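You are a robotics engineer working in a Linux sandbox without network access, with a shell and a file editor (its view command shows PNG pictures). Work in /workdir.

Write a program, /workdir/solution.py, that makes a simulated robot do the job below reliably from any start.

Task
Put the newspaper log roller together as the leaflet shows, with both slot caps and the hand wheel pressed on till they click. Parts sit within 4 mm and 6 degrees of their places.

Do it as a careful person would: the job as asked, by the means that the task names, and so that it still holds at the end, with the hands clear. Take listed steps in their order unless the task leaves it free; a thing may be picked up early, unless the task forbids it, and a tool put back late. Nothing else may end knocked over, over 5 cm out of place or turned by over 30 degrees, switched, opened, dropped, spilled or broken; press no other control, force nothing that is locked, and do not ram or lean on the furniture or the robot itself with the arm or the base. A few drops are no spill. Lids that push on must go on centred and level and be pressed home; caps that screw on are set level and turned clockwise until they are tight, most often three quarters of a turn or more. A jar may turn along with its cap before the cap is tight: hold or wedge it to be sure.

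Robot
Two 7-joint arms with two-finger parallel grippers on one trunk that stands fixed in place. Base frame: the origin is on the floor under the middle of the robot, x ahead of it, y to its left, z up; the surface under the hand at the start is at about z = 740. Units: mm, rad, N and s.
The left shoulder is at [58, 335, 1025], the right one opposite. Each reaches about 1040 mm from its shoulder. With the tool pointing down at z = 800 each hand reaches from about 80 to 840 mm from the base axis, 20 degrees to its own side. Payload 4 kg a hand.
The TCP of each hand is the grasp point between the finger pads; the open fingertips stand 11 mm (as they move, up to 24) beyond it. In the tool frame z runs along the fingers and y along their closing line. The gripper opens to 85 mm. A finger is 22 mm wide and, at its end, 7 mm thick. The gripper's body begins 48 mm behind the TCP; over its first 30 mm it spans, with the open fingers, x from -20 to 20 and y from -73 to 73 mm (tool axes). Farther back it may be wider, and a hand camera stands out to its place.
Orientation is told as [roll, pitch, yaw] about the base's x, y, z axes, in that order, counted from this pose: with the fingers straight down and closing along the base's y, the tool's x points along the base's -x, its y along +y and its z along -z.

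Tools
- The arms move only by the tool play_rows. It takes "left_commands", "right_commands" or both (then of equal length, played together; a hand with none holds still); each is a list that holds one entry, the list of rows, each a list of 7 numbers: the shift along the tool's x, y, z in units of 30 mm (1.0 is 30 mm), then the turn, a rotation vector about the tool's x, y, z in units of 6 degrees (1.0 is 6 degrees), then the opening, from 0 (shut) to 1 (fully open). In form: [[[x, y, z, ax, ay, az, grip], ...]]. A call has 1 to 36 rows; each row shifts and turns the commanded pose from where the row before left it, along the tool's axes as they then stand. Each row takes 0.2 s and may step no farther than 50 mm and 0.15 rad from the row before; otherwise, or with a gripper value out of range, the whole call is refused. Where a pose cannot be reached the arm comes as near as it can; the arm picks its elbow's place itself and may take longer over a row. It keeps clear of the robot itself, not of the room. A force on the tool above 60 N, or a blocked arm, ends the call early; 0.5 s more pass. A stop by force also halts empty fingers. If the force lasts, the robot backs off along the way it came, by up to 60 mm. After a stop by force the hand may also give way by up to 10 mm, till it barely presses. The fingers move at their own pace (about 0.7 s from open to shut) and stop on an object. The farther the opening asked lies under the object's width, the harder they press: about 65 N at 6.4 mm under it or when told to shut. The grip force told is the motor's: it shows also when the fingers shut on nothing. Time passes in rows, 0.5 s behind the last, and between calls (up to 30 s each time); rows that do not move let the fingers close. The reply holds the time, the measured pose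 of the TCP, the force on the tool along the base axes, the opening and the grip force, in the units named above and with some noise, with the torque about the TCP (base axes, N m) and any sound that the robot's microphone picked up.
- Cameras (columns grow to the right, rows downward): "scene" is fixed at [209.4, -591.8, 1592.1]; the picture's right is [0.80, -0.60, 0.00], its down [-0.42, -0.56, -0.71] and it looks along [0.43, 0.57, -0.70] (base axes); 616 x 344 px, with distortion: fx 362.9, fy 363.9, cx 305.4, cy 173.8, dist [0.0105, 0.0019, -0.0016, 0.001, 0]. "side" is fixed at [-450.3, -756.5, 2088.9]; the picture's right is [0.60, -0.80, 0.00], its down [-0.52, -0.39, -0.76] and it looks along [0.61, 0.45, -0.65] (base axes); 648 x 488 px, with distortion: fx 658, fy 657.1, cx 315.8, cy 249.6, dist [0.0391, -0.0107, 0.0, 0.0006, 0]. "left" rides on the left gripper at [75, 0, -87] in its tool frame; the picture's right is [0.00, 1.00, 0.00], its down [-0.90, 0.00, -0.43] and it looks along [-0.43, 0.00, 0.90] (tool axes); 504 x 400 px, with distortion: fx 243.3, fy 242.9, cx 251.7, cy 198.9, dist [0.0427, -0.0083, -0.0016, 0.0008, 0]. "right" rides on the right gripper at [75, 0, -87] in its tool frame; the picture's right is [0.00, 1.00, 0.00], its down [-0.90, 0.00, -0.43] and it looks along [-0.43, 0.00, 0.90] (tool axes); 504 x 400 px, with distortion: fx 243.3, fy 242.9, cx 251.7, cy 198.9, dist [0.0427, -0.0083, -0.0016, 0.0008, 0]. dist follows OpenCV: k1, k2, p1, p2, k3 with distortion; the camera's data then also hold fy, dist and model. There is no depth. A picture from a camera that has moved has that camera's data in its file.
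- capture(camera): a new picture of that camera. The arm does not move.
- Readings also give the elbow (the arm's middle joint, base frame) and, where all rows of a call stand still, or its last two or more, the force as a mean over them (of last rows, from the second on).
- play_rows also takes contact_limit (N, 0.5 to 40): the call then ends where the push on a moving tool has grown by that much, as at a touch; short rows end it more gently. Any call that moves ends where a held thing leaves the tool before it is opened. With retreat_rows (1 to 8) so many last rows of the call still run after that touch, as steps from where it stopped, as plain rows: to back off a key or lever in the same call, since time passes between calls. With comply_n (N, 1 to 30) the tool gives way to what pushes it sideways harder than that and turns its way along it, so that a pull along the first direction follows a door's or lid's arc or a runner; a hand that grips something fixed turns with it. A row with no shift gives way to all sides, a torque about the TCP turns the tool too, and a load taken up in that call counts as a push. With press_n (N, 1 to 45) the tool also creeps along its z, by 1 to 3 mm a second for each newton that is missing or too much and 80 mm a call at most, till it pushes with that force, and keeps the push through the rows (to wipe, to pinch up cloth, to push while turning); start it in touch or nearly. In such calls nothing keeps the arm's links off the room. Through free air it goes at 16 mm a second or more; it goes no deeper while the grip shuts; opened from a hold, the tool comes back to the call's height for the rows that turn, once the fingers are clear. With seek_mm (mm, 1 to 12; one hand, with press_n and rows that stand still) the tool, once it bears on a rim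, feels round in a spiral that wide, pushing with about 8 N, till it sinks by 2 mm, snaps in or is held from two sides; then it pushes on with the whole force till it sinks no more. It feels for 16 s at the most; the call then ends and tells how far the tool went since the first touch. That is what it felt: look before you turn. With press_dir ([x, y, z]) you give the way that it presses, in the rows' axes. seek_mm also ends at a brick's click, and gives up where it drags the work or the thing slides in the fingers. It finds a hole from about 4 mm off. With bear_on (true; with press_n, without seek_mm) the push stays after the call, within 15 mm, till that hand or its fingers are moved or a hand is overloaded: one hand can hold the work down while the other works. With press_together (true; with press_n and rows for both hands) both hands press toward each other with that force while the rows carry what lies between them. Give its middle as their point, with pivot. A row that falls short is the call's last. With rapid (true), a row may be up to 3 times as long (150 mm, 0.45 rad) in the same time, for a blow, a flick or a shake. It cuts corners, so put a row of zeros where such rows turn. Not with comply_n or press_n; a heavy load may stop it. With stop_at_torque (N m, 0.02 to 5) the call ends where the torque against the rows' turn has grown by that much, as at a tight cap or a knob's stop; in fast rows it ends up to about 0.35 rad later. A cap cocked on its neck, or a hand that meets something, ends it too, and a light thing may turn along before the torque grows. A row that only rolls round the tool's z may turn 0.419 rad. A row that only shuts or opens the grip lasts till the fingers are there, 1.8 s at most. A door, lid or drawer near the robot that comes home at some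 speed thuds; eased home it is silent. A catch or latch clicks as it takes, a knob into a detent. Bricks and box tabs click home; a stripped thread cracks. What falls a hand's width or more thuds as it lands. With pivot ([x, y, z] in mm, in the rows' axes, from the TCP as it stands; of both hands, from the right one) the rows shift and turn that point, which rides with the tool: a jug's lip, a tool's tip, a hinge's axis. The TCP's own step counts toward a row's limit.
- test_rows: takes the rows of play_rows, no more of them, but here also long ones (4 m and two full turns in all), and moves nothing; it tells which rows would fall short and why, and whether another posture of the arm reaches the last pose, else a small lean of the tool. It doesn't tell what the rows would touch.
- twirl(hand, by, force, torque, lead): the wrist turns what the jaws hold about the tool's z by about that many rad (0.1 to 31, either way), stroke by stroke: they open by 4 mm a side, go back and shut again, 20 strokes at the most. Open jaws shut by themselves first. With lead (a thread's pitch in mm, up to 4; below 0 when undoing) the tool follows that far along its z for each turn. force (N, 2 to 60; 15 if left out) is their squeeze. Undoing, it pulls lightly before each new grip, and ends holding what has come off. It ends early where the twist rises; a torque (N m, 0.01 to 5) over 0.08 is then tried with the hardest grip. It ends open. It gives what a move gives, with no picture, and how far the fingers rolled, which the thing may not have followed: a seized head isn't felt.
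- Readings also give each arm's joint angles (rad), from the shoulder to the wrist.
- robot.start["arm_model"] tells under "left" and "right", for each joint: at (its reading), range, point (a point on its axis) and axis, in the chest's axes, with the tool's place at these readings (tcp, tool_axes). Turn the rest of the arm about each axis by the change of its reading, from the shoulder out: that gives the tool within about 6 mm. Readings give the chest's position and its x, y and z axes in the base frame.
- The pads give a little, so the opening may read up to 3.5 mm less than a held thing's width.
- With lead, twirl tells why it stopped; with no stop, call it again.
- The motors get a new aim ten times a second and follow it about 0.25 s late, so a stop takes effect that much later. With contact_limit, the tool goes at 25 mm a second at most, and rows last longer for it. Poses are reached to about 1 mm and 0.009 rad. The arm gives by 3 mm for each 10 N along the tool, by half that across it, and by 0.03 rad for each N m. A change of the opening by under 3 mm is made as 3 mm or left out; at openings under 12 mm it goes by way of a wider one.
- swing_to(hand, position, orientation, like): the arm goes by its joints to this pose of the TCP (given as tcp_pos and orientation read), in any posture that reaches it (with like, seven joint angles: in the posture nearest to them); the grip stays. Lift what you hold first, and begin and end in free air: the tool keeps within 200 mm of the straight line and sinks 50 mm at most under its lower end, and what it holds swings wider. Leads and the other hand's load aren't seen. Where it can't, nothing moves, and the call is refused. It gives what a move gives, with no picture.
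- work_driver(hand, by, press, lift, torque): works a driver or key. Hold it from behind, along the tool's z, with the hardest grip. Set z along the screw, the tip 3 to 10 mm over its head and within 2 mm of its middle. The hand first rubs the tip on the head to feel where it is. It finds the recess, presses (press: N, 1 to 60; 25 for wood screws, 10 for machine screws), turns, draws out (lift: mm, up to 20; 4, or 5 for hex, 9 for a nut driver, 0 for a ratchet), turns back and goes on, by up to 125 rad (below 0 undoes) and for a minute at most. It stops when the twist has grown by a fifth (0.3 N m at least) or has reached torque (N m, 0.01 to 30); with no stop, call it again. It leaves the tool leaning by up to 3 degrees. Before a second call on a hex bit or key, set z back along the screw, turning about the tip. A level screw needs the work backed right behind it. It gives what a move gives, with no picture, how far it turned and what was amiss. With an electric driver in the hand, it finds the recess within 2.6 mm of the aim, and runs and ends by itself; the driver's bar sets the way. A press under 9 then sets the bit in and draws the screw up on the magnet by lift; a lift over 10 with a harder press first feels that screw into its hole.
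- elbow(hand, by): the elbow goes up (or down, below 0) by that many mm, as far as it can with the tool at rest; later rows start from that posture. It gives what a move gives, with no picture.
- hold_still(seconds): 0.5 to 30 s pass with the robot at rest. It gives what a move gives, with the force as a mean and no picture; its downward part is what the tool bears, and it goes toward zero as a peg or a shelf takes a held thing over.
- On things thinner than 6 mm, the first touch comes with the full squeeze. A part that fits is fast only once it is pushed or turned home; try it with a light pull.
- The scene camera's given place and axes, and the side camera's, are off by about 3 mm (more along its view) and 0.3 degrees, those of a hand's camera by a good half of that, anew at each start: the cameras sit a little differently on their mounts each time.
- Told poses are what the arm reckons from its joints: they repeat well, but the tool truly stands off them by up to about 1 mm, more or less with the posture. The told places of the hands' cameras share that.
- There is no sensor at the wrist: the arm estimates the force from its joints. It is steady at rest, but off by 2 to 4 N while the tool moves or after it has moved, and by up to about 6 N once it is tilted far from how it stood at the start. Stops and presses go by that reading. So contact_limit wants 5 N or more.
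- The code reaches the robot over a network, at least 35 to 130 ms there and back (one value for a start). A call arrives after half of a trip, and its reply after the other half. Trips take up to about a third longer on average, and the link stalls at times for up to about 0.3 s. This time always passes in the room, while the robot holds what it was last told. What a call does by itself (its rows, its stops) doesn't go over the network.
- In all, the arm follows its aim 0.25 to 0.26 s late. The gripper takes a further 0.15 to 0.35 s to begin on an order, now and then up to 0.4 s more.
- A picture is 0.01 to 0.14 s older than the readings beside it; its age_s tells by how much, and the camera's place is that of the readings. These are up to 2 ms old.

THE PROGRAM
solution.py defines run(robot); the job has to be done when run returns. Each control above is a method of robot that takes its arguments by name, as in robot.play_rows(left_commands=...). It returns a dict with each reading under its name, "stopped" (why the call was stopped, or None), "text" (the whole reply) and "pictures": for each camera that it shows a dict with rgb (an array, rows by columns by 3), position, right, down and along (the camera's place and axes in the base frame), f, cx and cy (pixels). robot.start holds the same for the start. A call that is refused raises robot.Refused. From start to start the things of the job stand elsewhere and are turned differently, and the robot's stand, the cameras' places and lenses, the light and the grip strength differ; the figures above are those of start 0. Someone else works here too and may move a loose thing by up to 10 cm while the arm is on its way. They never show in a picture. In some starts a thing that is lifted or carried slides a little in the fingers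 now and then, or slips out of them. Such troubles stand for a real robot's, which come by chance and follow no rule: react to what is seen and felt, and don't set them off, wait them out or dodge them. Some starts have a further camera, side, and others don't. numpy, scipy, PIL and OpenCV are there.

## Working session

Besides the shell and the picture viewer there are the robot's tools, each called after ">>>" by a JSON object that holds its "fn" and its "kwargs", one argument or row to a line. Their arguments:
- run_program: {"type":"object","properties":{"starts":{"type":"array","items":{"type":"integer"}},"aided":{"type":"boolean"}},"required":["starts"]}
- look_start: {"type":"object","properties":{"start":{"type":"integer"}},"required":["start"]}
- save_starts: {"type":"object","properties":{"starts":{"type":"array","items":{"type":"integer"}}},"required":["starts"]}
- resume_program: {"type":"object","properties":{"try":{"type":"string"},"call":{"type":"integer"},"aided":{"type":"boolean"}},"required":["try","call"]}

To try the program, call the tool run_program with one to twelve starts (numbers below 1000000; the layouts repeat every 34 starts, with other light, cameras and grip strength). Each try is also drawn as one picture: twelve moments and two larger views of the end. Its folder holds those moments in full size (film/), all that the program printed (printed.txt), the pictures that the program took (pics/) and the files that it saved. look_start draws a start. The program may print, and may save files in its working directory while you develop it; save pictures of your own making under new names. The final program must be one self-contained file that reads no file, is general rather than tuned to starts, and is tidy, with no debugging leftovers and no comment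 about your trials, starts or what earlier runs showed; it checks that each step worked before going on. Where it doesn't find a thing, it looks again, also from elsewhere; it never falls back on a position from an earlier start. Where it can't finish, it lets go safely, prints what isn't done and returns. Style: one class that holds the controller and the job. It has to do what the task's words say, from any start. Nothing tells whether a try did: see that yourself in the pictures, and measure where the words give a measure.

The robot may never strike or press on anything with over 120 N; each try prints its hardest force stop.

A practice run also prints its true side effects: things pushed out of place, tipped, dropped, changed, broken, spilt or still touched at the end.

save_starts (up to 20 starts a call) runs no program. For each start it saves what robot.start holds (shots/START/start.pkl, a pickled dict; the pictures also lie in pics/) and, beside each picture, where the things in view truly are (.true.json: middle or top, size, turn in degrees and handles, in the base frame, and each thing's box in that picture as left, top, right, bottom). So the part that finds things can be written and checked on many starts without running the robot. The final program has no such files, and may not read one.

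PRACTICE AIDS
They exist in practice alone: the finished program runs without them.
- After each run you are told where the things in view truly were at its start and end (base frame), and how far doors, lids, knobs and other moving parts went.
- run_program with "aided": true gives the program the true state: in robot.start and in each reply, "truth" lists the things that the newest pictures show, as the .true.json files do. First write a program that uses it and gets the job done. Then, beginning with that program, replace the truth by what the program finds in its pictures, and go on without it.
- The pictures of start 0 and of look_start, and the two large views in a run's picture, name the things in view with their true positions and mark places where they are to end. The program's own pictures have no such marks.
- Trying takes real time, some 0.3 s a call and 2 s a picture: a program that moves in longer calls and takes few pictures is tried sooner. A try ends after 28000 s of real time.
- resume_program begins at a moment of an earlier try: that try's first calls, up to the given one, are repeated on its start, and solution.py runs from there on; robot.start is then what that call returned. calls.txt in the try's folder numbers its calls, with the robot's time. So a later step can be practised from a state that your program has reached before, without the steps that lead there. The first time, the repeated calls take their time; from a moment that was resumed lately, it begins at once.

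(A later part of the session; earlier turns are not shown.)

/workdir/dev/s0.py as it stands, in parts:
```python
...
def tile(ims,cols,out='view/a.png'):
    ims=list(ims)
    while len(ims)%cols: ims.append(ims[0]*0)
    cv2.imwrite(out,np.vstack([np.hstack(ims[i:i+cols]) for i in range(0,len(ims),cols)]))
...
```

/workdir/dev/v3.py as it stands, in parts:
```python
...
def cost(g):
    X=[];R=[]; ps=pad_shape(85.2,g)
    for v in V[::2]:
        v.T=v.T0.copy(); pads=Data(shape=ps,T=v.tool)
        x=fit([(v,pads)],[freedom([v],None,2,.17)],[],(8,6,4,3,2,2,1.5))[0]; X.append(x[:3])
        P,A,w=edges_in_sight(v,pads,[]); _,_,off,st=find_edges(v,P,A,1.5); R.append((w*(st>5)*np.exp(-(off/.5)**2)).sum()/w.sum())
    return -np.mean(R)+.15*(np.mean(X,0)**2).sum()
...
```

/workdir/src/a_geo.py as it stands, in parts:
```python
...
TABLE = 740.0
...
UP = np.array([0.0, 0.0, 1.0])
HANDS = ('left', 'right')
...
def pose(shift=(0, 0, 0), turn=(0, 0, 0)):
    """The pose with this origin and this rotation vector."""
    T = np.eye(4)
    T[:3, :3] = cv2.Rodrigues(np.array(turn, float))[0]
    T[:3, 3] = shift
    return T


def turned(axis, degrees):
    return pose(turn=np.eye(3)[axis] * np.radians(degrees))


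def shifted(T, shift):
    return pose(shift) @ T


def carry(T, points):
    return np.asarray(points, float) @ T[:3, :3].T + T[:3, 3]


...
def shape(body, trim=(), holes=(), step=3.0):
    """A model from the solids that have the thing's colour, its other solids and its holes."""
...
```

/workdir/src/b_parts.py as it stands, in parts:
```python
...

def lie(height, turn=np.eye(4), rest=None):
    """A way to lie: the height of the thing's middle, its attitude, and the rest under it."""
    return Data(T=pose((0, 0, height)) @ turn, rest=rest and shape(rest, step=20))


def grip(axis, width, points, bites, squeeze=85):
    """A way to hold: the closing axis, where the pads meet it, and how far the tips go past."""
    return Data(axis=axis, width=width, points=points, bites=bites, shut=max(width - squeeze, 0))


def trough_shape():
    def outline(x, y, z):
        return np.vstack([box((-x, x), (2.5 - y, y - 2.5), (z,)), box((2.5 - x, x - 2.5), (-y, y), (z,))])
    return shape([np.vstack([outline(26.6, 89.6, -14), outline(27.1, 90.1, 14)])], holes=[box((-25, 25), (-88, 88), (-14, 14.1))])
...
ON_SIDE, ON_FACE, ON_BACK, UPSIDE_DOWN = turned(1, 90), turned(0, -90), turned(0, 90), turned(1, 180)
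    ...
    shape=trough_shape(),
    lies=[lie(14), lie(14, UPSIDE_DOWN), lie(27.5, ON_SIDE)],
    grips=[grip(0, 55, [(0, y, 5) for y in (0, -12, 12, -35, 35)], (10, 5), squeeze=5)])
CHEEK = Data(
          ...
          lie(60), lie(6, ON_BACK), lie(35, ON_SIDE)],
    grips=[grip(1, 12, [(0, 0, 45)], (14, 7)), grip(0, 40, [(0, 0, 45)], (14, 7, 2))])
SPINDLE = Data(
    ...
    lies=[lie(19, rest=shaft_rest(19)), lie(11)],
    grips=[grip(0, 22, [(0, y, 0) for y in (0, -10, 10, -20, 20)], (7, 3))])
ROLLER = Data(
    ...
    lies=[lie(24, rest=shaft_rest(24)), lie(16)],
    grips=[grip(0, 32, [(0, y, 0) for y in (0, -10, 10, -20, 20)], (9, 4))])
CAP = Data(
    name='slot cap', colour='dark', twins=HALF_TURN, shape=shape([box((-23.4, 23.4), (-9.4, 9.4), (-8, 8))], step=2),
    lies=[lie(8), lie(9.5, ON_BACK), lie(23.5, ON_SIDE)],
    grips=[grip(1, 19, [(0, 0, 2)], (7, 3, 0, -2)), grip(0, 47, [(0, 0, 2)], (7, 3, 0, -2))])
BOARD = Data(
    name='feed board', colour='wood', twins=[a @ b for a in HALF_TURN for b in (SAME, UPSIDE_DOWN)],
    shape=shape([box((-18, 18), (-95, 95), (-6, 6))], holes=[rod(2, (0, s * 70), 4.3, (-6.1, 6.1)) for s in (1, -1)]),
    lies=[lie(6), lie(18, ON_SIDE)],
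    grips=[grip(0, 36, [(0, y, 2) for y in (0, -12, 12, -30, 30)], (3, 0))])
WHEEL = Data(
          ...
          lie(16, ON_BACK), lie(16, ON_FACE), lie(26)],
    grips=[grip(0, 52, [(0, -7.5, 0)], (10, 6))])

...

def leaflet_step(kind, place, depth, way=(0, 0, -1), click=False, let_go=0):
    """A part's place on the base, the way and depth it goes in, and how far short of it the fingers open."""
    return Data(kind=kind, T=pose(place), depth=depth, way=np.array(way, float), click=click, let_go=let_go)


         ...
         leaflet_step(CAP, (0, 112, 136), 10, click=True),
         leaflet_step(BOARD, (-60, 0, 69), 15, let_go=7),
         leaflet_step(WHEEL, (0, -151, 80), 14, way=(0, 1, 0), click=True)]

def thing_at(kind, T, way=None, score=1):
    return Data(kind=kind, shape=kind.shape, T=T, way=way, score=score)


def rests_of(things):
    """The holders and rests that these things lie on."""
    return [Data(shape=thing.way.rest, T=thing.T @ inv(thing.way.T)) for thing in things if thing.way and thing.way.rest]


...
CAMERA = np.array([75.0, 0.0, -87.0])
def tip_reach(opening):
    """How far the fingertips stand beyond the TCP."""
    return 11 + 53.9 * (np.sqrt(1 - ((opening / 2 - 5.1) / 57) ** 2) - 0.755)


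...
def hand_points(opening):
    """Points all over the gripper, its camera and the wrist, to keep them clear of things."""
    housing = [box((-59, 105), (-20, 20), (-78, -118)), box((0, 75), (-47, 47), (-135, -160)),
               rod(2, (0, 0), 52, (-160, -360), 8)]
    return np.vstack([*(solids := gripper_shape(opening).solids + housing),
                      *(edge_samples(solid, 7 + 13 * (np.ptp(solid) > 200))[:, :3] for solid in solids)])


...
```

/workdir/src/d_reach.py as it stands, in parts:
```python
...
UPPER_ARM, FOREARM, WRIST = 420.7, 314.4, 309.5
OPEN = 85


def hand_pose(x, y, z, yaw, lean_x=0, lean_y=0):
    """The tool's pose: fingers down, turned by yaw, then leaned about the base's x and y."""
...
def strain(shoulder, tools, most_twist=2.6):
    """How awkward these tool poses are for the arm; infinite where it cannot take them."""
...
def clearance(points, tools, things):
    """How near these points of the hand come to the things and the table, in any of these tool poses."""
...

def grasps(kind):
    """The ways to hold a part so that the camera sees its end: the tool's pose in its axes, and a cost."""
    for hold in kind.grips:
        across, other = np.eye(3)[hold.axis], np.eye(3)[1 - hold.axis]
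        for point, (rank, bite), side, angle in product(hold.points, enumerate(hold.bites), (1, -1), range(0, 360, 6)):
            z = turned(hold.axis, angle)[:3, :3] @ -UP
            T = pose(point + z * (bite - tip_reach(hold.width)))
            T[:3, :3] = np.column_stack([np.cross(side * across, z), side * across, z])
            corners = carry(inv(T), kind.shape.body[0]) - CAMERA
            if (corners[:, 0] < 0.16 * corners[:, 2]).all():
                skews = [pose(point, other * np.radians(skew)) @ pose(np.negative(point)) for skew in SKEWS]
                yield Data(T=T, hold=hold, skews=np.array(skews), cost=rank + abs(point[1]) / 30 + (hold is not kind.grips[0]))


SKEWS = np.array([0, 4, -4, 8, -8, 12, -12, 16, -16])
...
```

View /workdir/view/a.png

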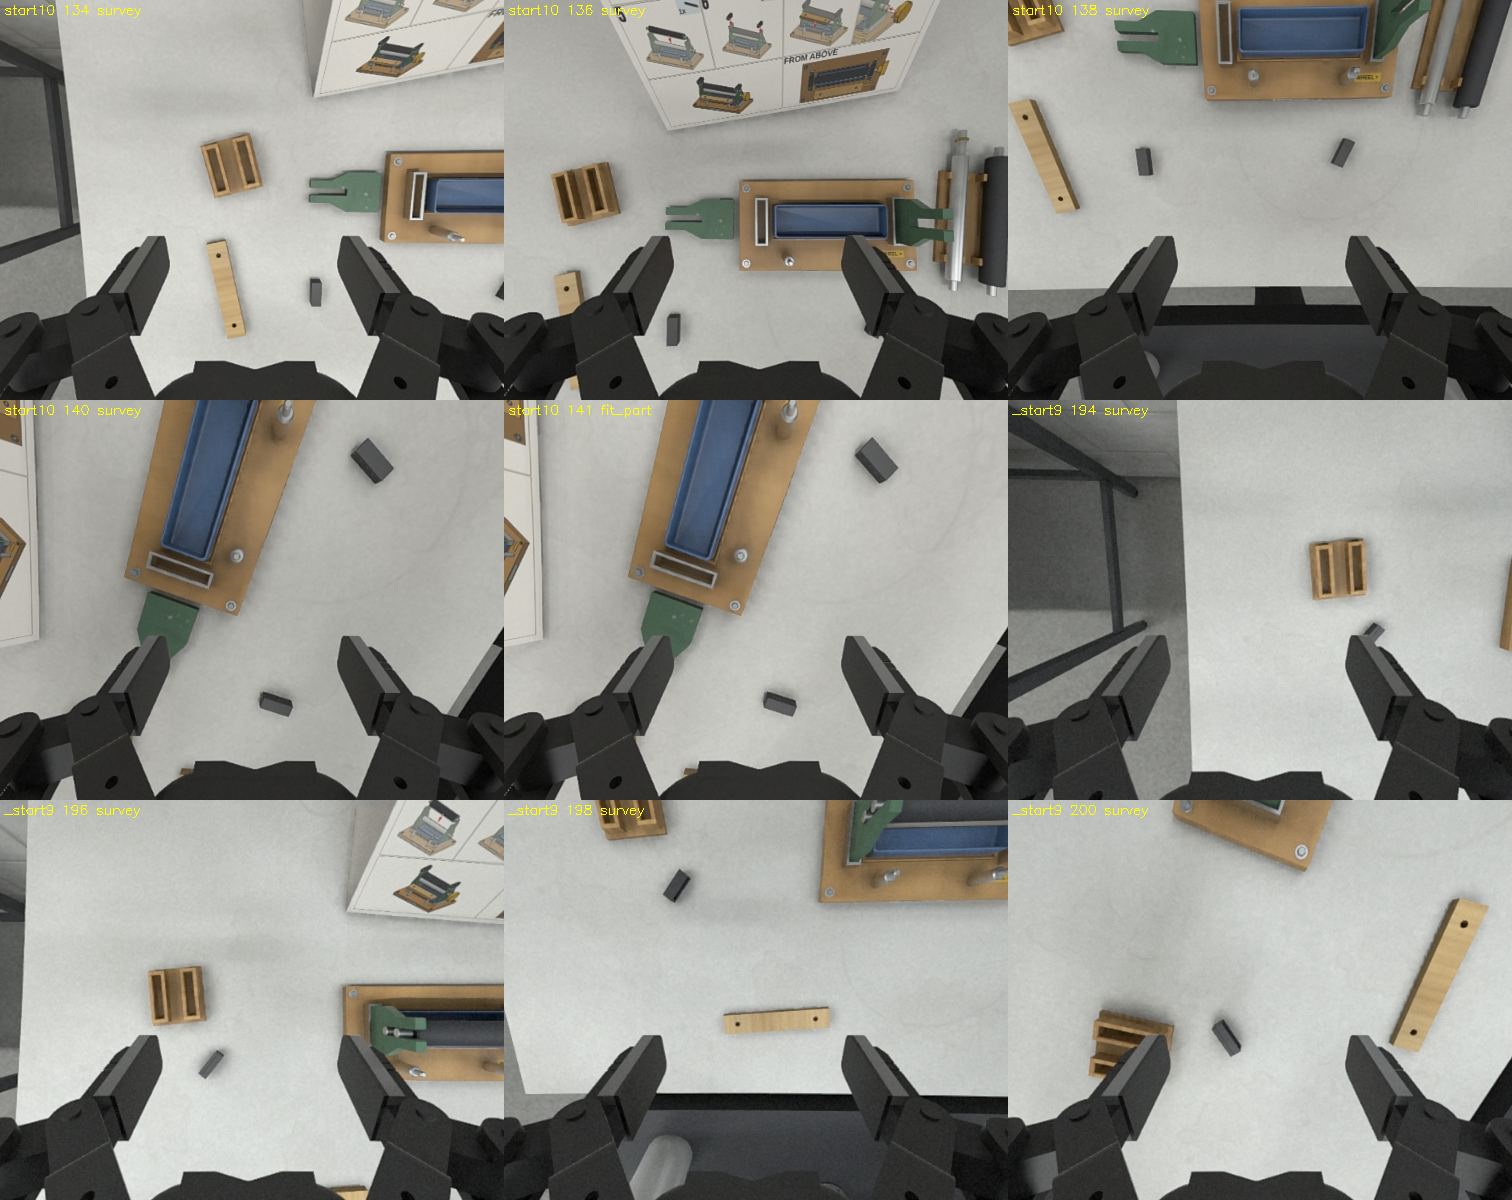

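```bash
cd /workdir && cp -r src /tmp/src_v2 && python3 - <<'EOF'
p='/workdir/src/b_parts.py'; s=open(p).read()
s=s.replace('''def lie(height, turn=np.eye(4), rest=None):
    """A way to lie: the height of the thing's middle, its attitude, and the rest under it."""
    return Data(T=pose((0, 0, height)) @ turn, rest=rest and shape(rest, step=20))
''','''def lie(height, turn=np.eye(4), rest=None):
    """A way to lie: the height of the thing's middle, its attitude, and the rest under it."""
    rest = rest and Data(name='rest', colour='wood', shape=shape(rest, step=20))
    return Data(T=pose((0, 0, height)) @ turn, rest=rest)
''')
s=s.replace('''def grip(axis, width, points, bites, squeeze=85):
    """A way to hold: the closing axis, where the pads meet it, and how far the tips go past."""
    return Data(axis=axis, width=width, points=points, bites=bites, shut=max(width - squeeze, 0))
''','''def grip(axis, width, points, bites, squeeze=85):
    """A way to hold: the closing axis, where the pads meet it, and how far the tips go past, the best first."""
    return Data(axis=axis, width=width, points=points, bites=bites, shut=max(width - squeeze, 0))


def along_y(offsets, z=0):
    return [(0, y, z) for y in sorted({*offsets, *np.negative(offsets)})]
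''')
s=s.replace("""    lies=[lie(14), lie(14, UPSIDE_DOWN), lie(27.5, ON_SIDE)],
    grips=[grip(0, 55, [(0, y, 5) for y in (0, -12, 12, -35, 35)], (10, 5), squeeze=5)])""",
"""    lies=[lie(14), lie(14, UPSIDE_DOWN), lie(27.5, ON_SIDE)],
    grips=[grip(0, 55, along_y((0, 12, 35, 70), 5), (10, 5), squeeze=5)])""")
s=s.replace("""    grips=[grip(1, 12, [(0, 0, 45)], (14, 7)), grip(0, 40, [(0, 0, 45)], (14, 7, 2))])""",
"""    grips=[grip(1, 12, [(0, 0, 45)], (14, 7)), grip(0, 70, [(0, 0, -16), (0, 0, -45)], (8, 3, 0, -3)),
           grip(0, 40, [(0, 0, 40)], (8, 3, 0, -3))])""")
s=s.replace("grips=[grip(0, 22, [(0, y, 0) for y in (0, -10, 10, -20, 20)], (7, 3))])","grips=[grip(0, 22, along_y((0, 10, 20, 50, 90)), (8.5, 6, 3))])")
s=s.replace("grips=[grip(0, 32, [(0, y, 0) for y in (0, -10, 10, -20, 20)], (9, 4))])","grips=[grip(0, 32, along_y((0, 10, 20, 50, 90)), (12, 8, 4))])")
s=s.replace("lies=[lie(8), lie(9.5, ON_BACK), lie(23.5, ON_SIDE)],","lies=[lie(8), lie(9.5, ON_BACK), lie(8, UPSIDE_DOWN), lie(23.5, ON_SIDE)],")
s=s.replace("grips=[grip(1, 19, [(0, 0, 2)], (7, 3, 0, -2)), grip(0, 47, [(0, 0, 2)], (7, 3, 0, -2))])","grips=[grip(1, 19, [(0, 0, 0)], (5.5, 2, -1, -4)), grip(0, 47, [(0, 0, 0)], (5.5, 2, -1, -4))])")
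s=s.replace("grips=[grip(0, 36, [(0, y, 2) for y in (0, -12, 12, -30, 30)], (3, 0))])","grips=[grip(0, 36, along_y((0, 12, 30, 80)), (3.5, 1))])")
s=s.replace("grips=[grip(0, 52, [(0, -7.5, 0)], (10, 6))])","grips=[grip(0, 52, [(0, -7.5, 0)], (11, 6, 2, -1))])")
s=s.replace("leaflet_step(BOARD, (-60, 0, 69), 15, let_go=7)","leaflet_step(BOARD, (-60, 0, 69), 15, let_go=9)")
s=s.replace('''def thing_at(kind, T, way=None, score=1):
    return Data(kind=kind, shape=kind.shape, T=T, way=way, score=score)
''','''def thing_at(kind, T, way=None, score=1):
    """A thing of this kind in this pose, and the way it lies on the table if it does."""
    return Data(kind=kind, shape=kind.shape, T=T, way=way, score=score)
''')
s=s.replace("return [Data(shape=thing.way.rest, T=thing.T @ inv(thing.way.T)) for thing in things if thing.way and thing.way.rest]","return [thing_at(thing.way.rest, thing.T @ inv(thing.way.T)) for thing in things if thing.way and thing.way.rest]")
open(p,'w').write(s)

p='/workdir/src/d_reach.py'; s=open(p).read()
s=s[:s.index("def grasps(kind):")]+'''def grasps(kind, hold):
    """The tool's poses in a part's axes for this way to hold it, square and askew, each with a cost.

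    A grasp is watched if the hand's camera sees the part's end.
    """
    across, other = np.eye(3)[hold.axis], np.eye(3)[1 - hold.axis]
    poses, costs, watched = [], [], []
    for point, (rank, bite), side, angle in product(hold.points, enumerate(hold.bites), (1, -1), range(0, 360, 6)):
        z = turned(hold.axis, angle)[:3, :3] @ -UP
        T = pose(z * (bite - tip_reach(hold.width)))
        T[:3, :3] = np.column_stack([np.cross(side * across, z), side * across, z])
        poses.append(shifted(SKEW_TURNS[1 - hold.axis] @ T, point))
        costs.append(rank + abs(point[1]) / 30 + (hold is not kind.grips[0]))
        corners = carry(inv(poses[-1][0]), kind.shape.body[0]) - CAMERA
        watched.append((corners[:, 0] < 0.16 * corners[:, 2]).all())
    return Data(hold=hold, T=np.array(poses), cost=np.array(costs), watched=np.array(watched))


def effort(shoulder, width, tools, shift):
    """The strain of gripping in these poses and of moving on by the shift; infinite where the table is in the way."""
    result = np.maximum(strain(shoulder, tools), strain(shoulder, shifted(tools, shift)))
    points = hand_points(width)
    possible = tools[np.isfinite(result)]
    lowest = (possible[:, 2, :3] @ points[ConvexHull(points).vertices].T).min(1) + possible[:, 2, 3]
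    result[np.isfinite(result)] += np.where(lowest > TABLE + 1.5, 0, np.inf)
    return result


def plans(shoulders, ways, part, goal):
    """The grasps with which an arm reaches both the part and its goal, each with its easiest poses at both ends.

    A part on the bare table may be taken with the pads a little askew; it mostly rights itself between them.
    """
    twins = np.array(part.kind.twins)
    count = len(SKEWS) if part.way and not part.way.rest else 1
    for way, hand in product(ways, HANDS):
        ends = effort(shoulders[hand], way.hold.width, goal.T @ twins @ way.T[:, :1], -goal.way * (goal.depth + 7))
        usable = np.flatnonzero(np.isfinite(ends.min(1)) & (way.watched | bool(goal.lie)))
        takes = (twins[:, None] @ way.T[usable, None, :count]).reshape(len(usable), len(twins) * count, 4, 4)
        starts = effort(shoulders[hand], way.hold.width, part.T @ takes, UP * 25) + np.tile((SKEWS[:count] / 5) ** 2, len(twins))
        for k, take, start in zip(usable, takes, starts):
            if np.isfinite(least := way.cost[k] + start.min() + ends[k].min()):
                yield Data(hand=hand, part=part, goal=goal, hold=way.hold, grasp=way.T[k, 0], cost=least,
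                           takes=[(start[i] - start.min(), take[i], way.T[k, i % count]) for i in np.argsort(start)[:4]],
                           twins=[(ends[k, i] - ends[k].min(), twins[i]) for i in np.argsort(ends[k])[:4]])


def completed(plan, things):
    """Gives the plan its easiest poses in which the hand touches nothing else; None if there are none."""
    width, goal = plan.hold.width, plan.goal
    others = [thing for thing in things if thing is not plan.part]
    rise = [UP * height for height in (0, 12, 30, 60)]

    def free(opening, tool, shifts, obstacles, margin):
        return all(clearance(hand_points(opening), [shifted(tool, shift)], obstacles) > margin for shift in shifts)

    takes = ((cost, take, askew, opening) for cost, take, askew in plan.takes
             if cost < np.inf and free(width, plan.part.T @ take, rise[:1], others, 1.5)
             for opening in np.minimum(width + np.array([26, 18, 12]), OPEN).tolist()
             if free(opening, plan.part.T @ take, rise, things, 2))
    twins = ((cost, twin) for cost, twin in plan.twins
             if cost < np.inf and free(width + 5, shifted(goal.T @ twin @ plan.grasp, UP * goal.let_go),
                                       rise + [-goal.way * (goal.depth + 7)], others, 1.5))
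    if (start := next(takes, None)) and (end := next(twins, None)):
        (first, plan.take, askew, plan.opening), (second, plan.twin) = start, end
        plan.gripped = [inv(plan.grasp)] + [inv(askew)] * (not np.allclose(askew, plan.grasp))
        plan.cost += first + second
        return plan
    return None


def easiest(options, things):
    """The completed plan of the least cost among these, or None."""
    best = None
    for plan in sorted(options, key=lambda option: option.cost)[:2000]:
        if best and plan.cost >= best.cost:
            break
        if completed(plan, things) and (best is None or plan.cost < best.cost):
            best = plan
    return best
'''
s=s.replace("OPEN = 85\n","OPEN = 85\nSKEWS = np.array([0, 4, -4, 8, -8, 12, -12, 16, -16])\nSKEW_TURNS = [np.array([turned(axis, skew) for skew in SKEWS]) for axis in (0, 1)]\n")
s=s.replace("    across, other = np.eye(3)[hold.axis], np.eye(3)[1 - hold.axis]\n    poses","    across = np.eye(3)[hold.axis]\n    poses")
open(p,'w').write(s)

p='/workdir/src/b_parts.py'; s=open(p).read()
s=s.replace('''def leaflet_step(kind, place, depth, way=(0, 0, -1), click=False, let_go=0):
    """A part's place on the base, the way and depth it goes in, and how far short of it the fingers open."""
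    return Data(kind=kind, T=pose(place), depth=depth, way=np.array(way, float), click=click, let_go=let_go)
''','''def goal_for(kind, T, depth=0, way=-UP, click=False, let_go=0, lie=None):
    """Where a part is to go, the depth and way it goes in, and how far short of it the fingers open.

    A goal with a lie is a stopover on the table.
    """
    return Data(kind=kind, T=T, depth=depth, way=np.array(way, float), click=click, let_go=let_go, lie=lie)
''')
import re
s=re.sub(r"leaflet_step\((\w+), (\([^)]*\))",r"goal_for(\1, pose(\2)",s)
open(p,'w').write(s)
EOF
grep -n "goal_for" src/b_parts.py; cat dev/p1.py
```

```text
107:def goal_for(kind, T, depth=0, way=-UP, click=False, let_go=0, lie=None):
115:STEPS = [goal_for(TROUGH, pose((0, 0, 32)), 5),
116:         goal_for(CHEEK, pose((0, -112, 78)), 20),
117:         goal_for(CHEEK, pose((0, 112, 78)), 20),
118:         goal_for(SPINDLE, pose((0, 0, 80)), 69),
119:         goal_for(ROLLER, pose((0, 0, 107)), 47),
120:         goal_for(CAP, pose((0, -112, 136)), 10, click=True),
121:         goal_for(CAP, pose((0, 112, 136)), 10, click=True),
122:         goal_for(BOARD, pose((-60, 0, 69)), 15, let_go=9),
123:         goal_for(WHEEL, pose((0, -151, 80)), 14, way=(0, 1, 0), click=True)]
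# offline planner test on survey logs, with true poses
from v2 import *
exec(''.join(open(f'src/{n}.py').read() for n in ('d_reach','e_job')))
np.set_printoptions(suppress=True,precision=2,linewidth=200)
BASES={0:(640,0),1:(640,0),2:(640,-100),4:(640,0),5:(690,50),13:(690,-50),15:(690,50),17:(640,0),25:(640,-100),27:(690,100),28:(690,-100),30:(640,50)}
for s in map(int,sys.argv[1:]):
    L=log(f'runs/010_start{s}'); A=Assembler(Data(start=L[0][2])); truth={(t['name'],tuple(t['centre'])):t for _,_,r in L for t in r.get('truth') or []}.values()
    A.machine=[thing_at(BASE,pose((*BASES[s],740)))]
    for t in truth:
        for k in (TROUGH,CHEEK,WHEEL,ROLLER,SPINDLE,BOARD,CAP):
            if k.name==t['name']: A.loose.append(thing_at(k,true_pose(k,t),k.lies[0]))
        if t['name']=='leaflet': A.scenery=[thing_at(LEAFLET,true_pose(LEAFLET,t))]
    out=[]
    for st in STEPS:
        t0=time.time()
        try: p=A.choose(st)
        except RuntimeError as e: out.append(f'{st.kind.name} NONE'); p=Data(part=[q for q in A.loose if q.kind is st.kind][0])
        else:
            pk=p.part.T@p.take; pl=A.machine[0].T@st.T@p.twin@p.grasp; ln=lambda T:round(np.degrees(np.arccos(min(1,-T[2,2])))); tw=lambda T:round(np.degrees(arm_state(A.shoulders[p.hand],T)[2]))
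            out.append(f'{st.kind.name[-5:]} {p.hand[0]} c{p.cost:.1f} w{p.hold.width}+{p.opening-p.hold.width} l{ln(pk)}/{ln(pl)} t{tw(pk)}/{tw(pl)} {time.time()-t0:.0f}s')
        A.loose=[q for q in A.loose if q is not p.part]; A.scenery+=rests_of([p.part]); A.machine.append(thing_at(st.kind,A.machine[0].T@st.T))
    print(s,' | '.join(out))
```

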